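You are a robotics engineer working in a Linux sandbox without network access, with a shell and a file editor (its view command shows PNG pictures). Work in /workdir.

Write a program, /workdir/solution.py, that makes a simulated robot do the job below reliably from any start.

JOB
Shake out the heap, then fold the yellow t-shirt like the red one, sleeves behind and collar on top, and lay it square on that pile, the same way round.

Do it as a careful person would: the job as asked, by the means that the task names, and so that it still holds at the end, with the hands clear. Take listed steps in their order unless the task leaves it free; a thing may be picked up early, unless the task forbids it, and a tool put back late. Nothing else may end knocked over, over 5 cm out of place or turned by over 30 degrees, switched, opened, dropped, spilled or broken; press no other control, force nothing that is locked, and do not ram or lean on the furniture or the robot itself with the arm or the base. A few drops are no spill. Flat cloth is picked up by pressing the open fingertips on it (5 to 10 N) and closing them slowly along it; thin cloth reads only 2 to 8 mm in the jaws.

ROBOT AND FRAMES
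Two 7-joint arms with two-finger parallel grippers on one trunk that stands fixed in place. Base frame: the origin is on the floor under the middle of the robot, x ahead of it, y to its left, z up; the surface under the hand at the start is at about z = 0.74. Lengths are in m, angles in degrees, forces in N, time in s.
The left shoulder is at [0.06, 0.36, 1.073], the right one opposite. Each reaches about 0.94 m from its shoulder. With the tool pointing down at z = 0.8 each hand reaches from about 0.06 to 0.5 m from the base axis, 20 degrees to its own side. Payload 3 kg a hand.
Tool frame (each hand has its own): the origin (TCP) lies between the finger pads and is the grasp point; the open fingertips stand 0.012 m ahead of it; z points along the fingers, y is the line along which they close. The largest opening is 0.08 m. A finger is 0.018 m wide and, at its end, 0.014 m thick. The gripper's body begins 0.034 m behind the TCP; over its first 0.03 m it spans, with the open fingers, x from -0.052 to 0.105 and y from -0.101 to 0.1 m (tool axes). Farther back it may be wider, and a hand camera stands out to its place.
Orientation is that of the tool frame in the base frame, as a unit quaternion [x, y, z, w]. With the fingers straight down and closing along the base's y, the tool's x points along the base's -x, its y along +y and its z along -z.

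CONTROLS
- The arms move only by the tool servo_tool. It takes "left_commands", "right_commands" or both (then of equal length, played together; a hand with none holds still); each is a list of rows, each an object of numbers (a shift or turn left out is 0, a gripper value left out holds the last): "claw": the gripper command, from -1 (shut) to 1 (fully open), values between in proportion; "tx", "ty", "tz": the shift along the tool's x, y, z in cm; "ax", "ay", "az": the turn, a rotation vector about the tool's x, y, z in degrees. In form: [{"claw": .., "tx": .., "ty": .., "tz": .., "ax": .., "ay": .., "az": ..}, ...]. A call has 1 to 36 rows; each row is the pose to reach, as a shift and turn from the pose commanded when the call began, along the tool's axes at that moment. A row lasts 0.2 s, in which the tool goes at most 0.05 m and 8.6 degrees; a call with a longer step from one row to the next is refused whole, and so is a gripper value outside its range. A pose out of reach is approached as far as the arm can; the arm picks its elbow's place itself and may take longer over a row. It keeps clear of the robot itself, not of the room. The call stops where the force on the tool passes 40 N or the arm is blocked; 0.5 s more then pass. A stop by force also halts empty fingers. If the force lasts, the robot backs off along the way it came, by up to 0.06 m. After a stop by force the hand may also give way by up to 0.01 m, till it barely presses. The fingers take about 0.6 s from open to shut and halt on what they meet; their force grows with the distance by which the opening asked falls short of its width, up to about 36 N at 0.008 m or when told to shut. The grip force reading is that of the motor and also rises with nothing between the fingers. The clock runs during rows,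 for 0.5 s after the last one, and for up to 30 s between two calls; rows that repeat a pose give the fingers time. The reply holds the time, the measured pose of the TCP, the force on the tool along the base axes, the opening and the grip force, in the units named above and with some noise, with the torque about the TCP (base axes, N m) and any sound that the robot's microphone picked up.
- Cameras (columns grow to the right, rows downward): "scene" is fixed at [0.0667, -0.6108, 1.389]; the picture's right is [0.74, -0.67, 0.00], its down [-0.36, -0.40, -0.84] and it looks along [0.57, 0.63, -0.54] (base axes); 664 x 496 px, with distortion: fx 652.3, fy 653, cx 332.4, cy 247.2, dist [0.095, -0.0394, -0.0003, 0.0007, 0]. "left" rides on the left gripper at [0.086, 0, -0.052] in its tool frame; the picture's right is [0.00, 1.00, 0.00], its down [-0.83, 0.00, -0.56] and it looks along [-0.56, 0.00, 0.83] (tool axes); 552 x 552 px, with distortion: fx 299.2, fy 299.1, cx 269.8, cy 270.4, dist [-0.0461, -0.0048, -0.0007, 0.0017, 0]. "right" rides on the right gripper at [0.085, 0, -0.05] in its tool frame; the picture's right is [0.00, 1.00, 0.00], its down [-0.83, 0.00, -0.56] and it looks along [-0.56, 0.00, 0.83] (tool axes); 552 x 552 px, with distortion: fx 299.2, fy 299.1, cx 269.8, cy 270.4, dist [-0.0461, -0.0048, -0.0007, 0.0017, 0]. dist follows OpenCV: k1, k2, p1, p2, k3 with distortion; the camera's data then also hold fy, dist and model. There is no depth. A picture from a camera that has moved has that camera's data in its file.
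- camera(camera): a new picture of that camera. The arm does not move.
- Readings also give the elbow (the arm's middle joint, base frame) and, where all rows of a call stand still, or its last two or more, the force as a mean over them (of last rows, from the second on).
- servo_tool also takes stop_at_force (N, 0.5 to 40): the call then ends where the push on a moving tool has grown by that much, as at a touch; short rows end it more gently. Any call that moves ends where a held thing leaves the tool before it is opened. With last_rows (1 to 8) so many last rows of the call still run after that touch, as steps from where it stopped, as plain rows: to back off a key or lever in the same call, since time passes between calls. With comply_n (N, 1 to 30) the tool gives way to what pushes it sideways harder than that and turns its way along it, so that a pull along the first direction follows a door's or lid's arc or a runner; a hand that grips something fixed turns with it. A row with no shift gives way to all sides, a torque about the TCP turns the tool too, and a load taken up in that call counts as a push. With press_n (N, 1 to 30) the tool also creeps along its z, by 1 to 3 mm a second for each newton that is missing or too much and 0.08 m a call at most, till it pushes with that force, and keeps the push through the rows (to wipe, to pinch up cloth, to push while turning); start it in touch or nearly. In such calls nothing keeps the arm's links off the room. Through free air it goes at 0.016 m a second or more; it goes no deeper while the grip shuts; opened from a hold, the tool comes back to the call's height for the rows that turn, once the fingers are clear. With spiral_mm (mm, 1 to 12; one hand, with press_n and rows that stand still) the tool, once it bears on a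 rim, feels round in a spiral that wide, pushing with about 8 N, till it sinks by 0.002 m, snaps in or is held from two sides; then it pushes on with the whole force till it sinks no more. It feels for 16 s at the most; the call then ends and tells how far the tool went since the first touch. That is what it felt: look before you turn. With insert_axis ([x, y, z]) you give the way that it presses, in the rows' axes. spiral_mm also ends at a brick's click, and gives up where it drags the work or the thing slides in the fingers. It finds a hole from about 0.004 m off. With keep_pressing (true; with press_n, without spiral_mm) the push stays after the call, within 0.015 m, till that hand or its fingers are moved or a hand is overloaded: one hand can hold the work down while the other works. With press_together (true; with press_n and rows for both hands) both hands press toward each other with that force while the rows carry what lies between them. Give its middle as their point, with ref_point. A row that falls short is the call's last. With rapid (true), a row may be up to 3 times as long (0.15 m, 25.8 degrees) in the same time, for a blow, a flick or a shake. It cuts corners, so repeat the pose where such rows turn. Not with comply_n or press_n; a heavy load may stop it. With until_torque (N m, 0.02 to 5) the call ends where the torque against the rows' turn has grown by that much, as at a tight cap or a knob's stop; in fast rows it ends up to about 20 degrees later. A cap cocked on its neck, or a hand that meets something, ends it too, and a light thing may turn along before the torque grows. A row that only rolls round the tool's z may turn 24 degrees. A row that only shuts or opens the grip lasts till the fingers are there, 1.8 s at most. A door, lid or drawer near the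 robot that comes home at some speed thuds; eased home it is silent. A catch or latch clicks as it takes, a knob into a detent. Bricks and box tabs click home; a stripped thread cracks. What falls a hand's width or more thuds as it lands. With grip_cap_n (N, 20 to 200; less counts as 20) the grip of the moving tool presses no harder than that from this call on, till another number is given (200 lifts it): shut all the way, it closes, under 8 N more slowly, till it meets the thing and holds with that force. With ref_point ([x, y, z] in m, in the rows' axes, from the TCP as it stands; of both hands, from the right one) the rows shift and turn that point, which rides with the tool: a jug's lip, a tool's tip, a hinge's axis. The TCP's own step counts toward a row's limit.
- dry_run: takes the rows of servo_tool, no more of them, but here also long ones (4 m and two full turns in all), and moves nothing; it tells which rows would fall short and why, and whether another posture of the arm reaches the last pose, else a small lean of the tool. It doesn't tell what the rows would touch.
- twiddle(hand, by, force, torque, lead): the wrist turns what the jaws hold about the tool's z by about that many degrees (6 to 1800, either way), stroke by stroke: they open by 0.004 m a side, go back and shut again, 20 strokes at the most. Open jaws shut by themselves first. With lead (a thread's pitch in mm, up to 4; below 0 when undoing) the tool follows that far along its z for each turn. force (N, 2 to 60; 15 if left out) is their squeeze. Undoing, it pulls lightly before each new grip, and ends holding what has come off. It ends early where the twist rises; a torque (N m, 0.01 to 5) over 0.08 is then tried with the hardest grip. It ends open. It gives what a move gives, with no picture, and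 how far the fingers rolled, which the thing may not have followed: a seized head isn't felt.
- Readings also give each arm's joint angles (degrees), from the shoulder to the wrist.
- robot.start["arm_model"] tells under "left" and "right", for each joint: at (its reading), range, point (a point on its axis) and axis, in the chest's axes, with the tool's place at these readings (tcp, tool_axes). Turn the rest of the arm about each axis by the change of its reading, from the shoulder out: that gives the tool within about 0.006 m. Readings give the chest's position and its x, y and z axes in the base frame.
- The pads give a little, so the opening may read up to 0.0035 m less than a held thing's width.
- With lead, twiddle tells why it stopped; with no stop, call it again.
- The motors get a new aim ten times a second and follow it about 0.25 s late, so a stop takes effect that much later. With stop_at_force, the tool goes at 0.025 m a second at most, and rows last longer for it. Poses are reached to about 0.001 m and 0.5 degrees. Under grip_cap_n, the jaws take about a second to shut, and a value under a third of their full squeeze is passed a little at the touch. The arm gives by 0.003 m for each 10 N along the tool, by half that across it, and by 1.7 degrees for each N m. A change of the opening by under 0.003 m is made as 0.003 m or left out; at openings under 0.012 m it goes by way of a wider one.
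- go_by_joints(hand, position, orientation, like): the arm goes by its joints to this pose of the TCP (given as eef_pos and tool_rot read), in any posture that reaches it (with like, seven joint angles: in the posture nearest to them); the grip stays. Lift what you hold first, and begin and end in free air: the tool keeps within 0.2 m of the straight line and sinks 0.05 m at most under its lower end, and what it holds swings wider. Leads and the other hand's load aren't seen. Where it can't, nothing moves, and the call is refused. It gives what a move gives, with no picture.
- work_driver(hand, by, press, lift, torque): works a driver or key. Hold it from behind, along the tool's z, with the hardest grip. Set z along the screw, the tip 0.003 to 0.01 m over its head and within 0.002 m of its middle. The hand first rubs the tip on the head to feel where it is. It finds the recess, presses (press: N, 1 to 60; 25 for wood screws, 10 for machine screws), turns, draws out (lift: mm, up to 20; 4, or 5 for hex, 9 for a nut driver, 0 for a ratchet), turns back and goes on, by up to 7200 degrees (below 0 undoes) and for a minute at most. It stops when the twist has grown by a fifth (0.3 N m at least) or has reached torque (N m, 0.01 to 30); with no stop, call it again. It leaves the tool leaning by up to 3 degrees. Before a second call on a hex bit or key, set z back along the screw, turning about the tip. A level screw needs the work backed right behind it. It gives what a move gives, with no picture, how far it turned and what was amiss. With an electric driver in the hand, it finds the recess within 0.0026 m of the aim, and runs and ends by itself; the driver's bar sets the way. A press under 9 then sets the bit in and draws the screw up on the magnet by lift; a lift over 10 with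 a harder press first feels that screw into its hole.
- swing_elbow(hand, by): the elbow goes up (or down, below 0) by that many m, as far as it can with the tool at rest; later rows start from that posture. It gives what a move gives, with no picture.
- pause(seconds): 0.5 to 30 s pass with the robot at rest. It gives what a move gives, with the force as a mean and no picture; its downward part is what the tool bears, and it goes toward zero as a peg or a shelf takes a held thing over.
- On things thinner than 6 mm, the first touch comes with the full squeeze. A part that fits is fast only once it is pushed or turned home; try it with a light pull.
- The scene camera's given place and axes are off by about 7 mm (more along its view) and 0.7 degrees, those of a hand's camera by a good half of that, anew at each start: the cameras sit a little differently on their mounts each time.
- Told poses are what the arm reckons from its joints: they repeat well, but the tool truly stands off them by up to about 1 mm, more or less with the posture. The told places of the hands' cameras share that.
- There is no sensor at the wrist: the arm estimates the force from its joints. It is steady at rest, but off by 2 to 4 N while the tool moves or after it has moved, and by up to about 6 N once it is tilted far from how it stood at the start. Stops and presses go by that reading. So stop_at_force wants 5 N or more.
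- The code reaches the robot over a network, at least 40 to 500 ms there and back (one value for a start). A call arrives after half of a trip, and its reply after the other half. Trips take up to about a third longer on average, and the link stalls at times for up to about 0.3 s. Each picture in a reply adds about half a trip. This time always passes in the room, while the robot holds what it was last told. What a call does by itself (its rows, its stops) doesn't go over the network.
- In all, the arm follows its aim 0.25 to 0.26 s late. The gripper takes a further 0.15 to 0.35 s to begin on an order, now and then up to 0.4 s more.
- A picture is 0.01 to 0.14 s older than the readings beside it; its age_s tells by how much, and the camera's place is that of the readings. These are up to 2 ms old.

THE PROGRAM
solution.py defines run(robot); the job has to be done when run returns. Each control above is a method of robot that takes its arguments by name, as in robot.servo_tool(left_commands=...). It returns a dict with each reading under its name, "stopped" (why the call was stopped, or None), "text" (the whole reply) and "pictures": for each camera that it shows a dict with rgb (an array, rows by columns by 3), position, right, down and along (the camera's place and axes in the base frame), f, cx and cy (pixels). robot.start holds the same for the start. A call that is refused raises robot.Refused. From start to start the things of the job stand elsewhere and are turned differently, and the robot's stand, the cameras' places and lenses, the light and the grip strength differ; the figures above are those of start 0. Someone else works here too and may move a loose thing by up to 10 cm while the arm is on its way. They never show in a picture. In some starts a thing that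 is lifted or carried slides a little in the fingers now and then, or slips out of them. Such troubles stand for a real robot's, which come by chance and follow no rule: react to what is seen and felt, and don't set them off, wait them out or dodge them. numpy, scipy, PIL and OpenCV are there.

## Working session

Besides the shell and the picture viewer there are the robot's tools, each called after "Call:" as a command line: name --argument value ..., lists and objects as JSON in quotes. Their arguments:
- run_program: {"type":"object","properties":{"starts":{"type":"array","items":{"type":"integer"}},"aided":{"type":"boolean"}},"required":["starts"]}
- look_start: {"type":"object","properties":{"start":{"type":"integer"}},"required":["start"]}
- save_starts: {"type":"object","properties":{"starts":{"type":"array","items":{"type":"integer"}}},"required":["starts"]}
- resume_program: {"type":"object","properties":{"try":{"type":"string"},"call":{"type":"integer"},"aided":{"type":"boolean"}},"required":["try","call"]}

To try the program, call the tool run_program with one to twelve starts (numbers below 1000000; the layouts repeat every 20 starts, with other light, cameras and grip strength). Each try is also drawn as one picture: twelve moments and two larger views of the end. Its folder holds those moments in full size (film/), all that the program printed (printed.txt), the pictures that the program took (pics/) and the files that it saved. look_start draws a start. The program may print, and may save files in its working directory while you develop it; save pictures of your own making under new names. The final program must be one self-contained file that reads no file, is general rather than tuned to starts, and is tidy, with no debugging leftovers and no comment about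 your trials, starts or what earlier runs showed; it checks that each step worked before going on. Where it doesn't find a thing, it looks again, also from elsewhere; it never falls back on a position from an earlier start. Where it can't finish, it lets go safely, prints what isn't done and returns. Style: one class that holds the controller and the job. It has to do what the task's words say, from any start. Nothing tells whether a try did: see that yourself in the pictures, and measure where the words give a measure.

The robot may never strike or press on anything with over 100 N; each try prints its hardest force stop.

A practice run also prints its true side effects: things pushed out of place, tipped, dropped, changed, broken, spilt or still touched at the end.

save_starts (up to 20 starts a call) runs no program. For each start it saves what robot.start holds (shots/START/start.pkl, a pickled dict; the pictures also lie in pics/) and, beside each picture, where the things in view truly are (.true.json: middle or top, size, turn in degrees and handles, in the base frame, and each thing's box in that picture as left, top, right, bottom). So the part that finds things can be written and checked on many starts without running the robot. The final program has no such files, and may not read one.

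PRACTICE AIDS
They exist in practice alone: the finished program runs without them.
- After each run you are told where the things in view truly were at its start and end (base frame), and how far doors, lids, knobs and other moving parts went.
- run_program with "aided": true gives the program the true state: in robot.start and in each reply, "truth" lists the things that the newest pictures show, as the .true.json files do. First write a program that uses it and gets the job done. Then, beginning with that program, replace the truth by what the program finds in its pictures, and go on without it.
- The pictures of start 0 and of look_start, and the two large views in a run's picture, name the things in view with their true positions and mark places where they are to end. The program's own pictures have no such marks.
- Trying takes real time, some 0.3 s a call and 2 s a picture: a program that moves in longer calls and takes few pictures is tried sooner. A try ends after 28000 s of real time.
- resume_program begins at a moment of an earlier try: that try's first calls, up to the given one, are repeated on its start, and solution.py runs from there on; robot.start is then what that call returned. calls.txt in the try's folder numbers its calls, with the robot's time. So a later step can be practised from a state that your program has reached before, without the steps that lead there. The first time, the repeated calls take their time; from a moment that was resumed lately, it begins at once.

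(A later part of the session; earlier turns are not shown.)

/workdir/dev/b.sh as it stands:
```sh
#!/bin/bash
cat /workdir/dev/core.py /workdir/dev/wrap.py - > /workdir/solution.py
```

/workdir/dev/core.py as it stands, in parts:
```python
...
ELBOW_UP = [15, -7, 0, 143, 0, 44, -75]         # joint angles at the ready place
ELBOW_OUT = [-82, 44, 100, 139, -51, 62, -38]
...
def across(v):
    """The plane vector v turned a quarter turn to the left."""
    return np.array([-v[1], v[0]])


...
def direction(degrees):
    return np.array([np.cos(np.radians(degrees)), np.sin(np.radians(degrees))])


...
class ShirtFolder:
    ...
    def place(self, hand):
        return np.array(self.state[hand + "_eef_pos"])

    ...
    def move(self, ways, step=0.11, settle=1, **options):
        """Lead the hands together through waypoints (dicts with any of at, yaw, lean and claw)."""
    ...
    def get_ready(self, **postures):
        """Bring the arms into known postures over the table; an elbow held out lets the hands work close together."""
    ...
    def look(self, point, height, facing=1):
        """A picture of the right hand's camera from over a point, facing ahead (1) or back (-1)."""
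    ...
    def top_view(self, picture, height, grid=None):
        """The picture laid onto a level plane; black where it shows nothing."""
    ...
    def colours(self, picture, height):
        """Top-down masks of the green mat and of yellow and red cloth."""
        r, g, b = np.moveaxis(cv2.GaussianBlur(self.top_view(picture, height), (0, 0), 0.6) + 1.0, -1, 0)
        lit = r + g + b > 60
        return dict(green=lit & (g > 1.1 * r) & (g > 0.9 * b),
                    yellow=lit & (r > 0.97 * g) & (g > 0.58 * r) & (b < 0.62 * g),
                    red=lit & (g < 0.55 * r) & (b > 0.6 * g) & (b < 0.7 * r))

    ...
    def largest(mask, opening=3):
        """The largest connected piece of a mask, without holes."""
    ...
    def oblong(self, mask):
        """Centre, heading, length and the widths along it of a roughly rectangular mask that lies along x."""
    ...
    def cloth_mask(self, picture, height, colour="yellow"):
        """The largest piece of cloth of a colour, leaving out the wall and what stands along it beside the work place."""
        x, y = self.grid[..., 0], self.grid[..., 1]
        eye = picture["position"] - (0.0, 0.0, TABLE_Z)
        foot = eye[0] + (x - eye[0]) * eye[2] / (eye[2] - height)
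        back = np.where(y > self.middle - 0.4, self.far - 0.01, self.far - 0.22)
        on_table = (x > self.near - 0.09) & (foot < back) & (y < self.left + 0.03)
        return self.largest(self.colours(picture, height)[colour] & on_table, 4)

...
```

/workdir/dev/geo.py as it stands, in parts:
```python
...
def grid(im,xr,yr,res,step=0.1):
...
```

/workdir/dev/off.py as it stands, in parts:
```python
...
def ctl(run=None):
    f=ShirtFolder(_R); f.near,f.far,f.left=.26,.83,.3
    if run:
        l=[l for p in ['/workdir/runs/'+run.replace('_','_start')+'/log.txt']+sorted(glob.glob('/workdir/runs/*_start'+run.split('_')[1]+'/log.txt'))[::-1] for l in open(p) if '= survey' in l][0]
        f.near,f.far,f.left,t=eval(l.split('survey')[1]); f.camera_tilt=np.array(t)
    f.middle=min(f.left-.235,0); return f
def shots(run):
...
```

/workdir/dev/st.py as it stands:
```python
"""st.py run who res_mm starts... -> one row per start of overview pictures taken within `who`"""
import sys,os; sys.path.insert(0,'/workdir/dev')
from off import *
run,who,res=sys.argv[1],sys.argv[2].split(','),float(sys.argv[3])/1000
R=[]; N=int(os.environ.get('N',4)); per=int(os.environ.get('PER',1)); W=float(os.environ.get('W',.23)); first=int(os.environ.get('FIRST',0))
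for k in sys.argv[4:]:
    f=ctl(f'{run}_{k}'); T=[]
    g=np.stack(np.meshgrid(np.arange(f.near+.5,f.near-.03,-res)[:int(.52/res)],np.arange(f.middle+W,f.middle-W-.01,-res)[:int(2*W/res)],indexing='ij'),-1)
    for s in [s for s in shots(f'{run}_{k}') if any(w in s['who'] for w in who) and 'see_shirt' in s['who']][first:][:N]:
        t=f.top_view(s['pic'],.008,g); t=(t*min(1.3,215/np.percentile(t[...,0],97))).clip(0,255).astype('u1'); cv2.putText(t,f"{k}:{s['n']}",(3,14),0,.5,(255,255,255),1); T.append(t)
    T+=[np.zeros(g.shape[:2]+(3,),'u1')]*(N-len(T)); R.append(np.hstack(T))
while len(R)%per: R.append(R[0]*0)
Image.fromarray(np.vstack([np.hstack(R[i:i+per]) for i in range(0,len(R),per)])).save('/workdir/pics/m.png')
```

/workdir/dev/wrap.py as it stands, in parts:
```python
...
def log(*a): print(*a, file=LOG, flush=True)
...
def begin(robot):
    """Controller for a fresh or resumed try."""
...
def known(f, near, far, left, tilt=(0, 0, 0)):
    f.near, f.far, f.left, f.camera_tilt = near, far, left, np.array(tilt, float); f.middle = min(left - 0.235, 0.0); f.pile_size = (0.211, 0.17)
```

View /workdir/pics/m.png

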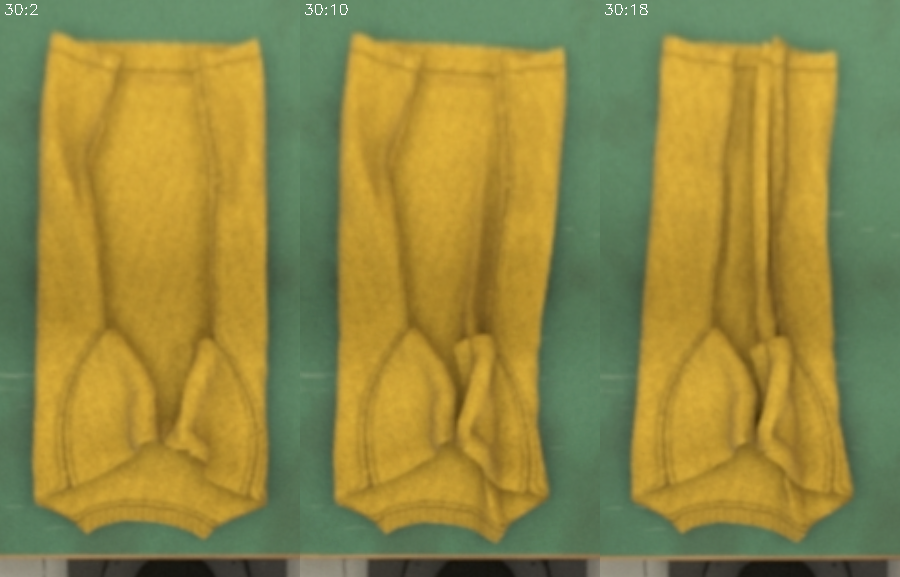

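```bash
cd /workdir; N=4 FIRST=2 W=.25 python dev/st.py 023 fold_sides 1.4 22; grep -v CAM runs/023_start28/log.txt | sed -n '/^45 /,/^58 /p' | cut -c1-210; for s in 30 27 21; do echo == $s; grep -v CAM runs/023_start$s/log.txt | sed -n '/= check_stack/,$p' | cut -c1-140 | head -16; done
```

```text
45 spread/lay_flat t=111.1 r=1153 L[0.352,-0.0,0.767] F[1.1,0.6,0.9] g3.4 j29,-28 R[0.656,0.001,0.761] F[-3.8,2.5,1.1] g3.2 j-15,-78 
46 let_go/spread/lay_flat t=113.7 r=1177 L[0.351,0.03,0.885] F[-0.8,2.1,0.2] g40.3 j15,-2 R[0.657,0.03,0.883] F[0.9,1.5,1.8] g40.2 j-14,-71 
  = spread [sideways] [[0.352,-0.0],[0.656,0.001]]
47 look/see_shirt/lay_flat t=118.3 r=1185 L[0.382,0.418,1.101] F[-1.5,1.5,0.2] g80.0 j4,-9 R[0.505,-0.065,1.229] F[-1.1,2.3,0.9] g80.0 j-41,-14 
  = flat_shirt  None
  = find_hem  None
49 get_ready/pinch/spread t=120.9 r=1190 L[0.501,0.241,0.97] F[-2.3,1.2,0.1] g80.0 j25,-2 R[0.498,-0.241,0.97] F[-1.2,1.1,1.6] g80.0 j-79,-61 
50 pinch/spread/lay_flat t=125.3 r=1205 L[0.663,0.002,0.771] F[-1.7,0.1,1.4] g40.0 j29,-2 R[0.331,-0.229,0.771] F[0.2,2.0,1.1] g40.0 j-27,-71 
52 pinch/spread/lay_flat t=131.1 r=1272 L[0.664,0.003,0.755] F[-1.2,2.6,7.4] g4.2 j29,-2 R[0.331,-0.229,0.757] F[-0.2,2.6,6.9] g2.4 j-24,-80 
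53 spread/lay_flat t=135.6 r=1327 L[0.463,0.174,1.164] F[-0.5,2.1,1.4] g4.2 j26,-0 R[0.466,-0.223,1.168] F[-0.4,0.4,2.0] g2.4 j-90,-35 
54 pull_taut/spread/lay_flat t=138.6 r=1356 L[0.464,0.226,1.17] F[-0.4,-1.8,-0.9] g4.2 j24,-2 R[0.465,-0.274,1.169] F[-1.3,3.7,0.3] g2.4 j-95,-38 
  = pull_taut  0.499
55 spread/lay_flat t=140.4 r=1378 L[0.466,0.225,1.189] F[0.0,-1.5,-1.3] g4.2 j24,-2 R[0.466,-0.274,1.19] F[-1.6,3.6,0.9] g2.4 j-95,-37 
56 spread/lay_flat t=144.2 r=1427 L[0.323,0.181,0.771] F[-0.2,-0.6,0.7] g4.2 j34,-0 R[0.324,-0.321,0.771] F[-1.3,3.5,1.0] g2.4 j-93,-89 
57 let_go/spread/lay_flat t=146.8 r=1445 L[0.322,0.182,0.78] F[-0.5,0.8,-1.2] g40.2 j34,-1 R[0.324,-0.321,0.775] F[-0.9,0.5,0.7] g40.3 j-94,-87  right hand out of reach, approached as far as the arm can: row 5 
  = spread [inward] [[0.323,0.181],[0.324,-0.321]]
58 look/see_shirt/lay_flat t=148.4 r=1451 L[0.337,0.242,0.86] F[-0.9,1.4,0.9] g80.0 j25,-2 R[0.323,-0.32,0.776] F[-0.2,1.3,-0.1] g40.3 j-94,-87  right hand out of reach, approached as far as the arm can: row 1 
== 30
  = check_stack  None
126 get_ready/slide_pile/return_pile t=263.8 r=1935 R[0.5,-0.242,0.97] F[0.4,0.0,1.3] g79.5 j-76,-67 
127 get_ready/slide_pile/return_pile t=267.6 r=1939 L[0.382,0.42,1.1] F[-1.0,0.8,-1.6] g80.0 j-8,-2 R[0.5,-0.241,0.97] F[-1.1,1.5,1.1] g79.5
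128 look/see_pile/slide_pile t=269.8 r=1942 L[0.38,0.42,1.101] F[0.1,0.1,-0.1] g80.0 j-8,-2 R[0.357,-0.002,1.1] F[-0.6,0.1,2.1] g79.5 j20,15
  = oblong  {centre=[0.362,-0.007] heading=0.955 length=0.218 widths=[0.214,0.214,0.216,0.218,0.218,0.218,0.218,0.218,0.218,0.216,0.214,0.21
130 push_pile/slide_pile/return_pile t=272.0 r=1945 R[0.359,0.128,0.829] F[0.4,-0.6,1.0] g79.5 j37,-32 
132 push_pile/slide_pile/return_pile t=274.1 r=1949 R[0.36,0.112,0.757] F[0.9,-0.9,1.5] g79.5 j38,-35 
133 push_pile/slide_pile/return_pile t=282.0 r=2060 R[0.396,-0.364,0.757] F[0.6,1.9,1.3] g79.5 j6,-84 
134 push_pile/slide_pile/return_pile t=283.4 r=2078 R[0.404,-0.402,0.757] F[1.4,-0.4,0.7] g79.5 j2,-90 
135 push_pile/slide_pile/return_pile t=284.8 r=2086 R[0.398,-0.372,0.907] F[2.0,0.0,0.6] g79.5 j7,-48 
136 look/see_pile/slide_pile t=286.8 r=2088 L[0.38,0.42,1.101] F[-0.9,0.8,-0.3] g80.0 j-8,-2 R[0.426,-0.508,1.101] F[-0.8,1.1,2.4] g79.5 j-7
  = oblong  {centre=[0.544,-0.66] heading=-6.861 length=0.605 widths=[0.411,0.428,0.445,0.46,0.48,0.488,0.398,0.315,0.298,0.057,0.037,0.035,
138 look/see_pile/slide_pile t=288.6 r=2091 L[0.38,0.42,1.1] F[-0.7,0.1,-0.5] g80.0 j-8,-2 R[0.544,-0.66,1.1] F[-0.6,-0.9,2.2] g79.5 j-12,-4
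  = oblong  {centre=[0.432,-0.518] heading=16.146 length=0.229 widths=[0.245,0.245,0.245,0.245,0.245,0.243,0.243,0.243,0.246,0.242,0.238,0.2
140 look/see_pile/slide_pile t=290.3 r=2094 L[0.38,0.42,1.1] F[0.4,0.7,-0.8] g80.0 j-8,-2 R[0.432,-0.518,1.1] F[-0.3,0.6,2.1] g79.5 j-7,-8 
  = oblong  {centre=[0.544,-0.658] heading=-2.539 length=0.590 widths=[0.246,0.428,0.445,0.463,0.48,0.499,0.484,0.368,0.06,0.062,0.044,0.042
== 27
  = check_stack  None
133 get_ready/slide_pile/return_pile t=305.1 r=2116 R[0.501,-0.24,0.97] F[0.1,1.1,-0.8] g79.7 j-37,12 
134 get_ready/slide_pile/return_pile t=307.6 r=2118 L[0.38,0.419,1.101] F[-0.7,0.1,-2.6] g79.9 j8,-12 R[0.5,-0.24,0.97] F[-0.2,0.0,-0.4] g79
135 look/see_pile/slide_pile t=309.8 r=2119 L[0.38,0.42,1.1] F[-2.0,1.7,-2.1] g79.9 j8,-12 R[0.407,-0.074,1.099] F[-0.1,0.3,-0.6] g79.7 j16,
  = oblong  {centre=[0.391,-0.079] heading=1.084 length=0.244 widths=[0.208,0.208,0.208,0.21,0.208,0.21,0.208,0.208,0.206,0.208,0.208,0.206,
137 push_pile/slide_pile/return_pile t=312.3 r=2123 R[0.389,0.056,0.83] F[-0.6,-1.1,1.1] g79.7 j32,-31 
139 push_pile/slide_pile/return_pile t=315.4 r=2127 R[0.389,0.04,0.757] F[-1.2,-1.0,1.8] g79.7 j34,-36 
140 push_pile/slide_pile/return_pile t=323.4 r=2228 R[0.471,-0.414,0.757] F[0.2,-0.6,1.3] g79.7 j2,-66 
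141 push_pile/slide_pile/return_pile t=324.9 r=2243 R[0.478,-0.451,0.756] F[0.5,-0.7,2.0] g79.7 j-2,-62 
142 push_pile/slide_pile/return_pile t=327.2 r=2251 R[0.482,-0.422,0.906] F[1.4,-1.2,1.6] g79.7 j-1,-40 
143 look/see_pile/slide_pile t=329.3 r=2253 L[0.38,0.42,1.1] F[-0.9,0.7,-1.8] g79.9 j8,-12 R[0.465,-0.562,1.1] F[-0.4,1.1,-0.7] g79.7 j-13,-
  = oblong  {centre=[0.458,-0.777] heading=11.996 length=0.332 widths=[0.2,0.207,0.211,0.217,0.221,0.221,0.221,0.219,0.219,0.219,0.219,0.219
145 look/see_pile/slide_pile t=331.9 r=2257 L[0.38,0.42,1.1] F[-0.2,1.3,-1.7] g79.9 j8,-12 R[0.458,-0.776,1.1] F[-0.5,0.7,0.9] g79.7 j-24,-6
  = oblong  {centre=[0.491,-0.566] heading=-10.992 length=0.215 widths=[0.218,0.218,0.217,0.217,0.216,0.216,0.216,0.216,0.214,0.213,0.21,0.2
147 look/see_pile/slide_pile t=333.9 r=2259 L[0.38,0.42,1.1] F[-1.0,2.4,-2.3] g79.9 j8,-12 R[0.489,-0.566,1.1] F[-0.3,-1.3,0.8] g79.7 j-12,-
  = oblong  {centre=[0.46,-0.78] heading=11.334 length=0.336 widths=[0.18,0.207,0.211,0.217,0.219,0.219,0.221,0.221,0.221,0.221,0.221,0.221,
== 21
  = check_stack  None
99 get_ready/slide_pile/return_pile t=251.4 r=1879 R[0.501,-0.241,0.971] F[0.4,0.0,-1.0] g80.1 j-81,-54 
100 get_ready/slide_pile/return_pile t=255.9 r=1887 L[0.38,0.42,1.099] F[-2.6,0.7,-0.7] g80.1 j12,-14 R[0.5,-0.24,0.97] F[0.1,-0.3,-0.6] g80
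101 look/see_pile/slide_pile t=258.3 r=1890 L[0.38,0.42,1.1] F[-1.9,1.2,-0.8] g80.1 j12,-14 R[0.417,-0.027,1.099] F[0.7,-0.7,0.0] g80.1 j20,
  = oblong  {centre=[0.853,-0.021] heading=62.546 length=0.112 widths=[0.592,0.606,0.61,0.614,0.616,0.62,0.622,0.624,0.628,0.628,0.63,0.607,
103 look/see_pile/slide_pile t=262.4 r=1895 L[0.381,0.42,1.1] F[-0.5,2.1,-0.9] g80.1 j12,-14 R[0.753,-0.024,1.099] F[-1.0,-0.2,0.1] g80.1 j2
  ! return_pile a move was cut short
104 look/see_pile/take_off t=264.8 r=1898 L[0.38,0.42,1.1] F[0.4,2.0,-1.0] g80.1 j12,-14 R[0.419,-0.028,1.1] F[0.5,-0.1,-0.4] g80.1 j19,11 
  = oblong  {centre=[0.851,-0.018] heading=4.698 length=0.071 widths=[0.628,0.626,0.626,0.626,0.624,0.624,0.624,0.62,0.62,0.62,0.616,0.616,0
106 look/see_pile/take_off t=268.7 r=1902 L[0.38,0.42,1.1] F[-0.1,-0.1,0.2] g80.1 j12,-14 R[0.749,-0.02,1.099] F[0.4,-0.7,-0.6] g80.1 j19,-4
107 get_ready/slide_pile/return_pile t=271.4 r=1905 R[0.499,-0.24,0.97] F[0.4,0.3,0.0] g80.1 j-3,3 
108 get_ready/slide_pile/return_pile t=273.1 r=1908 L[0.38,0.42,1.1] F[-0.4,1.2,-0.5] g80.1 j12,-14 R[0.5,-0.24,0.97] F[-0.8,-0.4,-0.2] g80.
109 look/see_pile/slide_pile t=275.5 r=1911 L[0.38,0.42,1.1] F[-1.1,1.9,0.4] g80.1 j12,-14 R[0.419,-0.028,1.101] F[0.2,-0.2,1.2] g80.1 j20,1
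  = oblong  {centre=[0.42,-0.032] heading=5.092 length=0.225 widths=[0.181,0.183,0.185,0.187,0.187,0.189,0.189,0.187,0.187,0.187,0.187,0.185
111 push_pile/slide_pile/return_pile t=278.8 r=1916 R[0.408,0.102,0.83] F[0.0,-1.1,0.2] g80.1 j36,-33 
113 push_pile/slide_pile/return_pile t=281.8 r=1921 R[0.408,0.087,0.756] F[0.8,-0.2,0.8] g80.1 j36,-37 
```

View /workdir/pics/m.png

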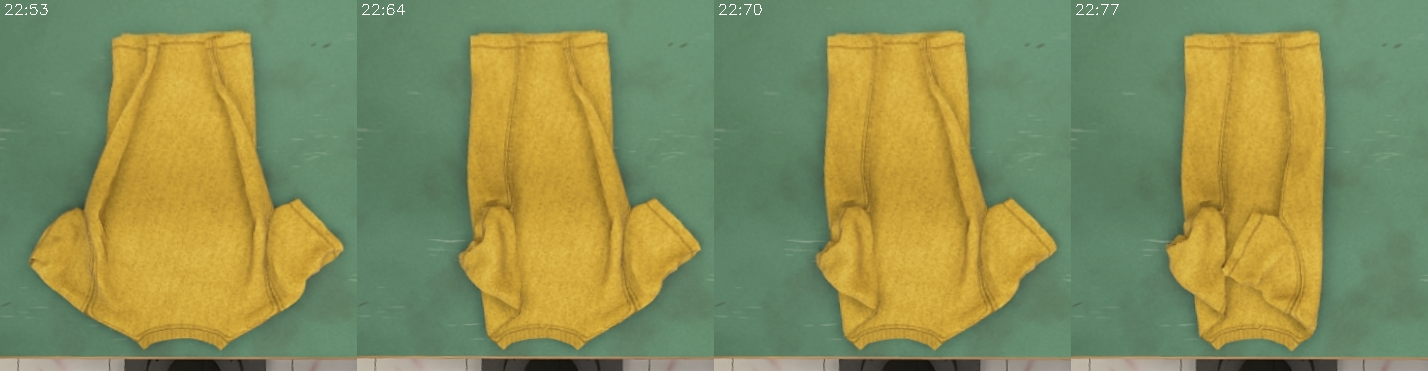

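```bash
cd /workdir; python - <<'E'
import sys; sys.path.insert(0,'/workdir/dev')
from off import *
T=[]
for k,n in ((30,137),(27,144),(21,None),(35,None)):
    f=ctl(f'023_{k}'); S=[s for s in shots(f'023_{k}') if 'see_pile' in s['who']]
    s=[s for s in S if s['n']==n][0] if n else S[-1] if k==21 else S[0]
    t=f.top_view(s['pic'],.064).clip(0,255).astype('u1'); m=f.colours(s['pic'],.064)['yellow']
    t[m^(cv2.erode(m.astype('u1'),np.ones((3,3)))>0)]=(255,0,255)
    T.append(t[::-1,::-1][60:,300:])
Image.fromarray(np.hstack(T)).save('/workdir/pics/m.png')
E
```

```text
(no output)
```

View /workdir/pics/m.png

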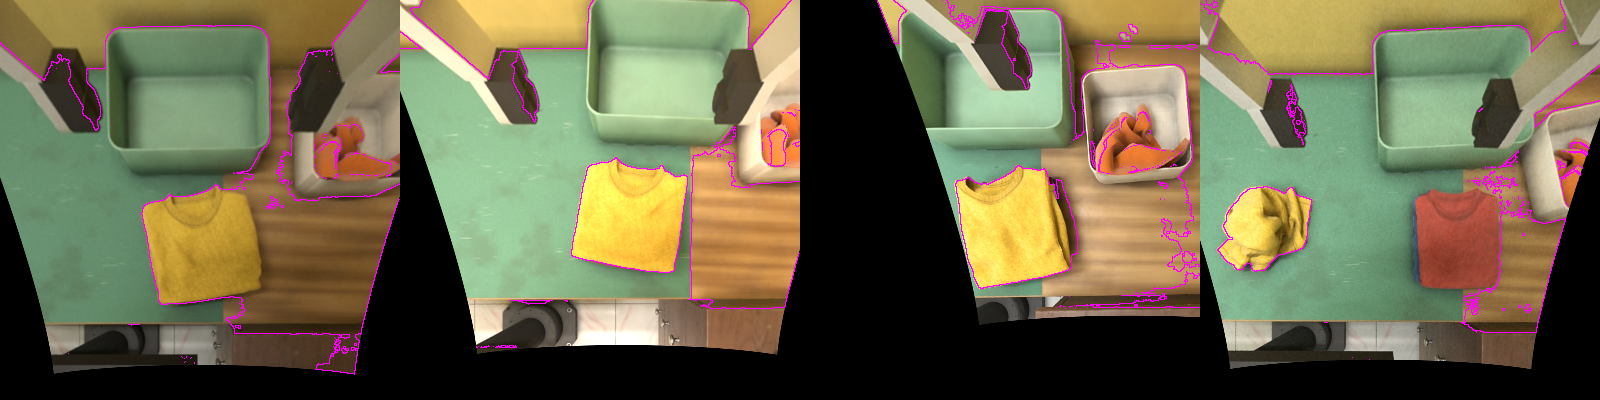

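```bash
cd /workdir; python - <<'E'
import sys; sys.path.insert(0,'/workdir/dev')
from off import *
for k in (20,21,22,23,24,25,27,28,30,34,35,37):
    f=ctl(f'023_{k}'); S=shots(f'023_{k}'); s=[s for s in S if 'see_pile' in s['who']][0]
    def ch(pic,h,m):
        v=cv2.GaussianBlur(f.top_view(pic,h),(0,0),.6)[m]+1; v=v[v.sum(1)>60]
        return np.c_[v[:,1]/v[:,0],v[:,2]/v[:,1],(v[:,1]-v[:,2])/v[:,0]],v
    x,y=f.grid[...,0],f.grid[...,1]; c=f.colours(s['pic'],0); g=f.largest(c['green'],5); ye=y[g&(x<f.near+.04)].min()
    red=cv2.dilate(c['red'].astype('u1'),np.ones((15,15)))>0
    W,wv=ch(s['pic'],0,(y<ye-.01)&(x>f.near+.01)&(x<f.near+.2)&~red)
    out=f'{k} wood n={len(W)} g/r {np.percentile(W[:,0],[1,50,99]).round(2)} b/g {np.percentile(W[:,1],[1,50]).round(2)} (g-b)/r {np.percentile(W[:,2],[50,99]).round(2)}'
    for s in [[s for s in S if 'see_shirt' in s['who']][0]]+[s for s in S if 'check_stack' in s['who']][:1]:
        Y,yv=ch(s['pic'],.03,cv2.erode(f.cloth_mask(s['pic'],.03).astype('u1'),np.ones((5,5)))>0)
        out+=f' | Y g/r {np.percentile(Y[:,0],[1,50]).round(2)} b/g {np.percentile(Y[:,1],[50,99]).round(2)} d {np.percentile(Y[:,2],[1,50]).round(2)}'
    print(out)
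E
```

```text
20 wood n=10659 g/r [0.72 0.76 0.79] b/g [0.55 0.58] (g-b)/r [0.32 0.34] | Y g/r [0.78 0.83] b/g [0.4  0.48] d [0.43 0.5 ] | Y g/r [0.81 0.92] b/g [0.41 0.51] d [0.46 0.53]
21 wood n=9957 g/r [0.72 0.75 0.79] b/g [0.55 0.59] (g-b)/r [0.31 0.33] | Y g/r [0.78 0.81] b/g [0.38 0.47] d [0.44 0.5 ] | Y g/r [0.8  0.83] b/g [0.39 0.47] d [0.45 0.51]
22 wood n=12729 g/r [0.7  0.74 0.77] b/g [0.55 0.59] (g-b)/r [0.3  0.32] | Y g/r [0.76 0.79] b/g [0.38 0.47] d [0.44 0.5 ] | Y g/r [0.78 0.81] b/g [0.39 0.49] d [0.45 0.5 ]
23 wood n=8380 g/r [0.68 0.7  0.72] b/g [0.5  0.53] (g-b)/r [0.33 0.35] | Y g/r [0.73 0.78] b/g [0.36 0.45] d [0.44 0.5 ] | Y g/r [0.75 0.79] b/g [0.36 0.45] d [0.46 0.52]
24 wood n=9033 g/r [0.73 0.76 0.79] b/g [0.53 0.58] (g-b)/r [0.32 0.35] | Y g/r [0.78 0.83] b/g [0.39 0.47] d [0.44 0.51] | Y g/r [0.81 0.84] b/g [0.39 0.47] d [0.46 0.52]
25 wood n=6969 g/r [0.71 0.74 0.77] b/g [0.58 0.62] (g-b)/r [0.28 0.31] | Y g/r [0.76 0.8 ] b/g [0.4  0.48] d [0.42 0.48]
27 wood n=8949 g/r [0.68 0.7  0.72] b/g [0.51 0.54] (g-b)/r [0.32 0.34] | Y g/r [0.72 0.77] b/g [0.36 0.45] d [0.44 0.5 ] | Y g/r [0.77 0.92] b/g [0.37 0.58] d [0.36 0.58]
28 wood n=7366 g/r [0.73 0.76 0.79] b/g [0.53 0.57] (g-b)/r [0.33 0.35] | Y g/r [0.78 0.83] b/g [0.37 0.44] d [0.47 0.53]
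30 wood n=10798 g/r [0.69 0.71 0.74] b/g [0.48 0.52] (g-b)/r [0.34 0.36] | Y g/r [0.75 0.79] b/g [0.35 0.45] d [0.45 0.51] | Y g/r [0.77 0.8 ] b/g [0.35 0.45] d [0.46 0.52]
34 wood n=7064 g/r [0.71 0.73 0.76] b/g [0.55 0.59] (g-b)/r [0.3  0.32] | Y g/r [0.76 0.81] b/g [0.41 0.48] d [0.42 0.49] | Y g/r [0.78 0.84] b/g [0.42 0.54] d [0.43 0.49]
35 wood n=6365 g/r [0.73 0.76 0.79] b/g [0.53 0.58] (g-b)/r [0.32 0.35] | Y g/r [0.77 0.82] b/g [0.37 0.44] d [0.46 0.52] | Y g/r [0.8  0.84] b/g [0.39 0.48] d [0.47 0.52]
37 wood n=10852 g/r [0.78 0.81 0.85] b/g [0.6  0.64] (g-b)/r [0.3  0.32] | Y g/r [0.84 0.87] b/g [0.41 0.49] d [0.45 0.52] | Y g/r [0.86 0.87] b/g [0.4  0.49] d [0.45 0.53]
```

```bash
cd /workdir; python - <<'E'
import sys,re; sys.path.insert(0,'/workdir/dev')
from off import *
for k in (20,21,22,24,27,30,34,37):
    S=shots(f'023_{k}'); L=[l for l in open(f'runs/023_start{k}/log.txt') if l[0].isdigit()]
    for i,l in enumerate(L[:-2]):
        if 'push_pile' in l and 'push_pile' in L[i+1] and 'see_pile' in L[i+2] and 'R[' in l:
            p=np.array(eval(re.search(r'R(\[.*?\])',l).group(1))); s=[s for s in S if s['n']>int(l.split()[0])][0]
            o=[o for o in s['truth'] if 'blue' in o['name']]; r=[o for o in s['truth'] if 'red' in o['name']]
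            for o in o+r:
                a=direction(o['yaw']+90); d=(p[:2]-o['centre'][:2])@across(a); lead=0.009*np.cos(.21)+.012*np.sin(.21) if d<0 else .0135
                print(k,o['name'][7:11],'side',int(np.sign(d)),round(abs(d)-lead,4),end='  ')
            print()
E
```

```text
20 blue side -1 0.0909  20 red  side -1 0.0888  
21 red  side -1 0.0869  
21 blue side 1 0.0858  21 red  side 1 0.091  
22 blue side -1 0.0894  22 red  side -1 0.0893  
24 blue side -1 0.0914  24 red  side -1 0.0886  


27 blue side -1 0.0921  27 red  side -1 0.0885  
27 blue side 1 0.0974  27 red  side 1 0.0908  
30 blue side -1 0.09  30 red  side -1 0.0879  
30 blue side 1 0.0853  30 red  side 1 0.0905  
34 red  side -1 0.0881  
37 blue side -1 0.0947  37 red  side -1 0.0902  
```

```bash
cd /workdir; cat > dev/len.py <<'E'
import sys,re; sys.path.insert(0,'/workdir/dev')
from off import *
run=sys.argv[1]
for k in sys.argv[2:]:
    f=ctl(f'{run}_{k}'); S=shots(f'{run}_{k}'); out=k
    for who,i,h in (('fold_across',0,.01),('fold_across',-1,.018),('check_stack',0,.06)):
        A=[s for s in S if who in s['who'] and 'look' in s['who']]
        if not A: continue
        s=A[i]; o=s['shirt']; p=f.oblong(f.cloth_mask(s['pic'],h)); a=direction(p['heading']); e=p['centre']-p['length']/2*a
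        u=lambda P:np.round((np.array(P)[...,:2]-e)@a*1000).astype(int).tolist()
        out+=f" | len {p['length']*1000:.0f} w {np.median(p['widths'])*1000:.0f}" + (f" hem {u(o['own_corners'][:2])} neck {u(o['neck'])} end {sorted(u(o['corners']))[:2]} top {o['top_z']}" if o else '')
    print(out)
E
python - <<'E'
s=open('/workdir/dev/core.py').read()
s=s.replace("yellow=lit & (r > 0.97 * g) & (g > 0.58 * r) & (b < 0.62 * g),","yellow=lit & (r > 0.97 * g) & ((g - b > 0.39 * r) | (g > 235) & (b < 0.75 * g)),")
s=s.replace('''        """The largest piece of cloth of a colour, leaving out the wall and what stands along it beside the work place."""''','''        """The largest piece of a colour that lies on the table, and not on the wall behind it."""''')
s=s.replace('''        back = np.where(y > self.middle - 0.4, self.far - 0.01, self.far - 0.22)
''','').replace("(foot < back)","(foot < self.far - 0.012)")
open('/workdir/dev/core.py','w').write(s)
E
python dev/len.py 023 20 21 22 23 24 27 30 34 35 37
```

```text
20 | len 437 w 182 hem [422, 418] neck 9 end [14, 19] top 0.781 | len 222 w 186 hem [184, 177] neck 202 end [3, 9] top 0.787 | len 211 w 188 hem [191, 191] neck 200 end [5, 7] top 0.82
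21 | len 447 w 182 hem [438, 415] neck 10 end [17, 17] top 0.777 | len 235 w 189 hem [185, 168] neck 216 end [2, 4] top 0.787 | len 227 w 189 hem [185, 166] neck 210 end [-3, 1] top 0.818
22 | len 444 w 196 hem [427, 426] neck 11 end [16, 16] top 0.776 | len 220 w 208 hem [186, 191] neck 209 end [1, 13] top 0.777 | len 217 w 208 hem [193, 198] neck 211 end [12, 15] top 0.817
23 | len 436 w 192 hem [418, 408] neck 11 end [18, 31] top 0.78 | len 208 w 202 hem [187, 176] neck 203 end [7, 14] top 0.783 | len 201 w 203 hem [187, 180] neck 195 end [1, 11] top 0.816
24 | len 434 w 186 hem [397, 410] neck 7 end [24, 29] top 0.779 | len 201 w 206 hem [163, 176] neck 197 end [-1, 5] top 0.782 | len 201 w 204 hem [176, 182] neck 195 end [-3, 2] top 0.814
27 | len 440 w 202 hem [413, 406] neck 7 end [24, 26] top 0.781 | len 218 w 206 hem [178, 171] neck 213 end [11, 13] top 0.78 | len 211 w 210 hem [177, 171] neck 203 end [5, 6] top 0.818
30 | len 449 w 206 hem [418, 425] neck 10 end [26, 27] top 0.782 | len 208 w 216 hem [183, 188] neck 168 end [6, 6] top 0.783 | len 219 w 218 hem [187, 190] neck 212 end [4, 5] top 0.811
34 | len 439 w 188 hem [417, 408] neck 9 end [19, 23] top 0.772 | len 223 w 192 hem [178, 169] neck 214 end [6, 7] top 0.781 | len 212 w 193 hem [179, 169] neck 205 end [1, 2] top 0.813
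35 | len 434 w 192 hem [388, 411] neck 3 end [22, 22] top 0.78 | len 197 w 190 hem [163, 184] neck 154 end [6, 10] top 0.788 | len 215 w 190 hem [173, 197] neck 204 end [-2, 16] top 0.819
37 | len 437 w 180 hem [425, 409] neck 10 end [13, 14] top 0.774 | len 218 w 176 hem [188, 176] neck 205 end [4, 19] top 0.781 | len 210 w 177 hem [192, 181] neck 204 end [5, 6] top 0.82
```

```bash
cd /workdir; ls runs/023_start20/film/ runs/023_start34/film/; python - <<'E'
from PIL import Image
import glob
T=[]
for k in (20,24,37,27,30,21):
    F=sorted(glob.glob(f'/workdir/runs/023_start{k}/film/*.png')); T.append(Image.open(F[-1]))
print(T[0].size)
w,h=T[0].size; M=Image.new('RGB',(w*3,h*2))
for i,t in enumerate(T): M.paste(t,(w*(i%3),h*(i//3)))
M.thumbnail((1900,1900)); M.save('/workdir/pics/m.png')
E
```

```text
runs/023_start20/film/:
00_0s.png
01_19s.png
02_42s.png
03_58s.png
04_75s.png
05_95s.png
06_115s.png
07_137s.png
08_169s.png
09_192s.png
10_227s.png
11_255s.png

runs/023_start34/film/:
00_0s.png
01_17s.png
02_40s.png
03_67s.png
04_86s.png
05_108s.png
06_129s.png
07_154s.png
08_185s.png
09_233s.png
10_300s.png
11_348s.png
(640, 400)
```

View /workdir/pics/m.png

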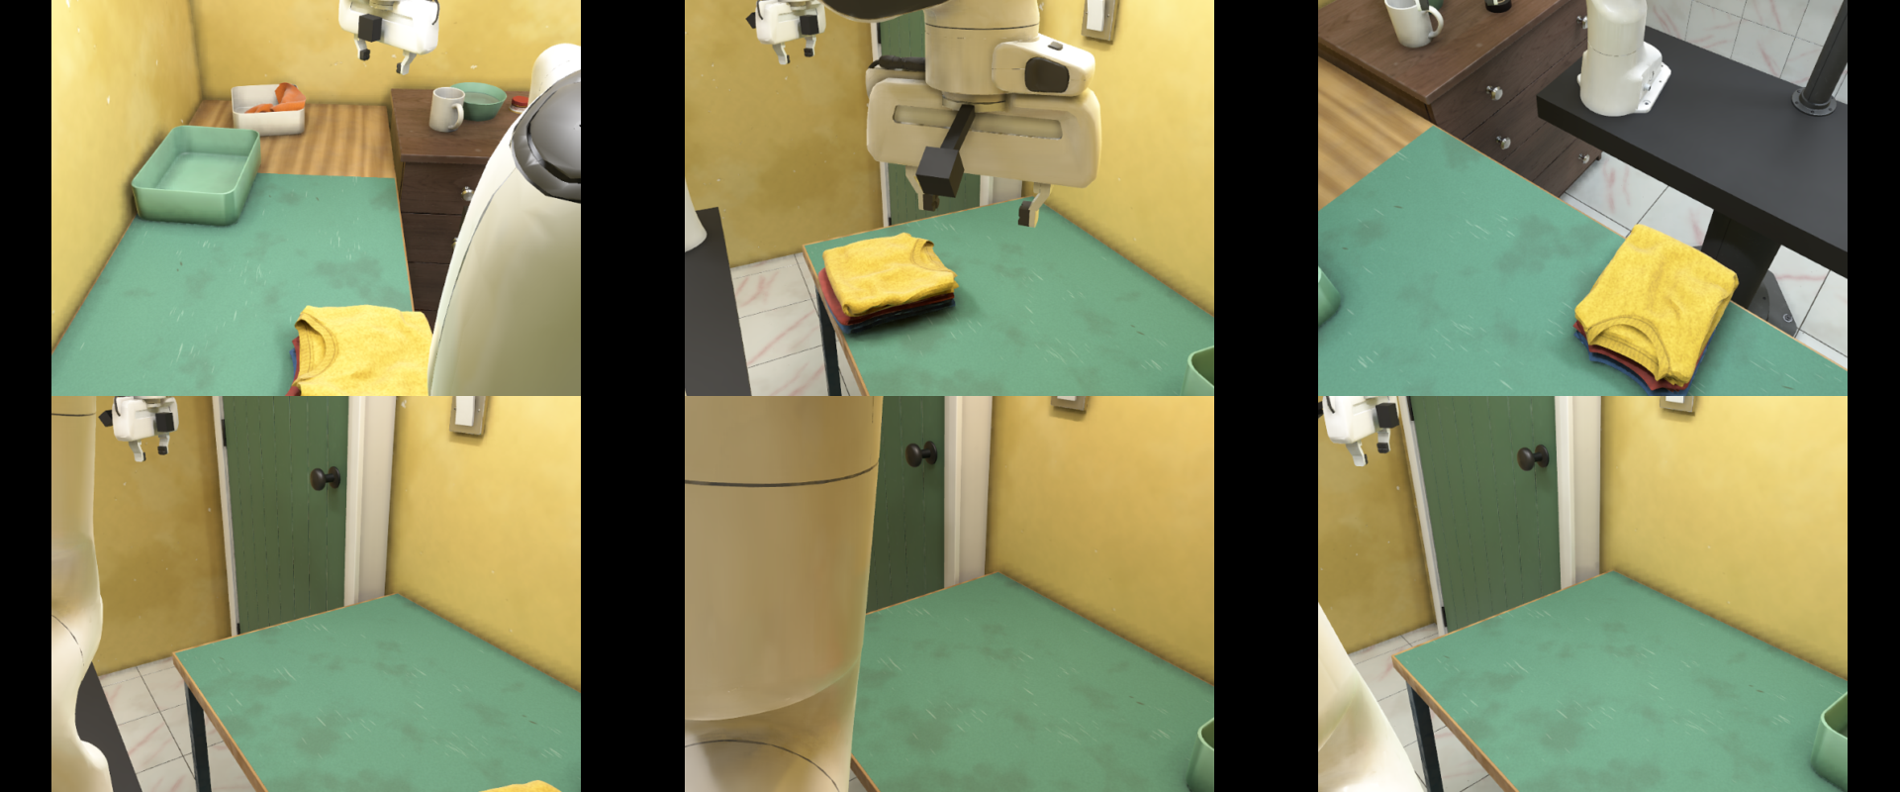

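```bash
cd /workdir; dev/b.sh <<'E'
def run(robot):
    px, f = begin(robot); known(f, .26, .84, .216)
    def info(): log('   ', f.state['right_joint angles'], f.state['right_elbow'])
    for y, x in ((-0.321, 0.324), (-0.29, 0.316), (-0.26, 0.316)):
        f.get_ready(left=ELBOW_UP, right=ELBOW_OUT)
        R = lambda *P: f.move({'right': [dict(at=list(p), yaw=90, lean=(0, 0)) for p in P]})
        R((.331, -.229, .86)); R((.465, -.274, 1.17), (.66, y, 1.17), (.65, y, 1.11), (.38, y, .81), (x, y, .775)); info()
        ok = R((x, y, .9)); info()
        if not ok:
            rep = px.swing_elbow(hand='right', by=0.15); f.state.update(rep); info(); log(rep['text'][-300:])
        f.look((0.5, -0.06), 0.49); info()
E
```

```text
(no output)
```

Call:
run_program --starts '[28]' --aided true

```text
start 28: the program ran to its end; ended at 54 s after 21 calls; force stops 0; side effects: none; picture: runs/025_start28/film.png
truly, at the start (base frame, m): yellow t-shirt middle [0.474, -0.199, 0.772], its own corners (two of the hem, then the upper outer ends) [[0.553, -0.194, 0.741], [0.481, -0.204, 0.741], [0.425, -0.101, 0.741], [0.529, -0.276, 0.741]], the middle of its top edge [0.39, -0.177, 0.745], 20% lying open; folded red t-shirt middle [0.414, -0.604, 0.771], turned -79.0 degrees; folded blue t-shirt middle [0.425, -0.592, 0.75], turned -82.0 degrees
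truly, at the end (base frame, m): yellow t-shirt middle [0.471, -0.201, 0.769], its own corners (two of the hem, then the upper outer ends) [[0.553, -0.194, 0.741], [0.481, -0.204, 0.741], [0.425, -0.101, 0.741], [0.529, -0.276, 0.741]], the middle of its top edge [0.39, -0.177, 0.745], 20% lying open
```

```bash
cd /workdir; cut -c1-330 runs/025_start28/log.txt | grep -v CAM
```

```text
1 get_ready t=2.1 r=2 L[0.5,0.24,0.97] F[-2.0,0.6,1.1] g80.0 j15,-0 R[0.5,-0.24,0.97] F[-1.4,1.4,0.6] g80.0 j17,-0 
2 get_ready t=6.6 r=5 L[0.5,0.24,0.97] F[-2.8,0.3,0.9] g80.0 j15,-0 R[0.5,-0.241,0.97] F[-1.3,2.1,-0.2] g80.0 j-82,-50 
3 <lambda> t=8.5 r=8 R[0.331,-0.229,0.86] F[-0.8,1.6,1.5] g80.0 j-91,-55 
4 <lambda> t=14.1 r=13 R[0.324,-0.321,0.775] F[-3.0,2.7,2.0] g80.0 j-54,-43 
    [-54.4, 15.0, 49.6, 166.9, -43.3, 21.0, -51.9] [0.1889, -0.4319, 1.3641]
5 <lambda> t=16.9 r=16 R[0.324,-0.322,0.9] F[-0.4,2.6,1.3] g80.0 j-124,-36 
    [-124.4, 36.2, 123.7, 167.6, -36.0, 56.4, -55.2] [0.032, -0.5219, 1.355]
6 look t=19.8 r=18 L[0.38,0.42,1.1] F[-1.6,0.6,-0.4] g80.0 j-3,-4 R[0.5,-0.059,1.23] F[-1.0,2.3,1.0] g80.0 j-107,11 
    [-107.0, -5.7, 135.4, 88.0, 11.2, 101.0, 29.0] [0.142, -0.2911, 1.3821]
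8 get_ready t=22.5 r=22 L[0.5,0.239,0.97] F[-0.6,2.4,-0.4] g80.0 j16,0 R[0.5,-0.241,0.97] F[-1.4,1.7,1.3] g80.0 j-109,-15 
9 get_ready t=24.4 r=23 L[0.5,0.24,0.97] F[0.1,1.4,-0.5] g80.0 j16,0 R[0.5,-0.24,0.969] F[-0.1,1.7,1.5] g80.0 j-82,-50 
10 <lambda> t=26.1 r=25 R[0.331,-0.229,0.861] F[-1.1,1.9,0.5] g80.0 j-91,-55 
11 <lambda> t=31.5 r=29 R[0.316,-0.291,0.774] F[-1.7,0.5,1.0] g80.0 j-91,54 
    [-91.1, -19.9, 122.9, 165.9, 54.4, 25.0, -112.1] [0.1319, -0.2122, 1.355]
12 <lambda> t=33.5 r=31 R[0.316,-0.289,0.9] F[-2.0,2.6,0.4] g80.0 j-37,42 
    [-37.1, -41.5, 62.7, 166.9, 41.7, 60.5, -106.1] [-0.04, -0.1919, 1.3351]
13 look t=36.2 r=34 L[0.38,0.42,1.1] F[-0.4,0.4,-0.1] g80.0 j-2,-5 R[0.499,-0.062,1.231] F[-0.8,2.0,0.8] g80.0 j-82,45 
    [-81.6, -44.5, 77.1, 84.8, 45.3, 117.5, 3.2] [0.109, -0.1419, 1.3111]
15 get_ready t=38.9 r=37 L[0.5,0.241,0.969] F[-0.1,0.1,-1.6] g80.0 j17,-0 R[0.501,-0.238,0.969] F[-1.9,1.9,0.2] g80.0 j-64,41 
16 get_ready t=42.1 r=40 L[0.501,0.24,0.969] F[0.1,-0.5,-0.7] g80.0 j17,-0 R[0.5,-0.24,0.97] F[-2.1,0.7,0.8] g80.0 j-82,-50 
17 <lambda> t=43.9 r=42 R[0.331,-0.228,0.86] F[-2.4,0.3,0.1] g80.0 j-91,-55 
18 <lambda> t=48.2 r=54 R[0.315,-0.26,0.775] F[-1.3,1.5,1.4] g80.0 j-49,-55 
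    [-48.7, 18.6, 53.9, 165.6, -54.8, 22.0, -30.8] [0.207, -0.426, 1.3569]
19 <lambda> t=51.0 r=71 R[0.317,-0.259,0.9] F[-1.9,2.6,2.7] g80.0 j3,12 
    [3.3, -24.2, 21.2, 169.3, 12.2, 46.3, -78.0] [-0.001, -0.3341, 1.393]
20 look t=53.7 r=76 L[0.38,0.421,1.099] F[0.4,0.0,1.1] g80.0 j-2,-6 R[0.501,-0.061,1.229] F[-0.2,1.4,1.6] g80.0 j-6,5 
    [-5.6, 5.3, 38.8, 88.3, 4.9, 100.2, 34.1] [0.1582, -0.3181, 1.3819]
```

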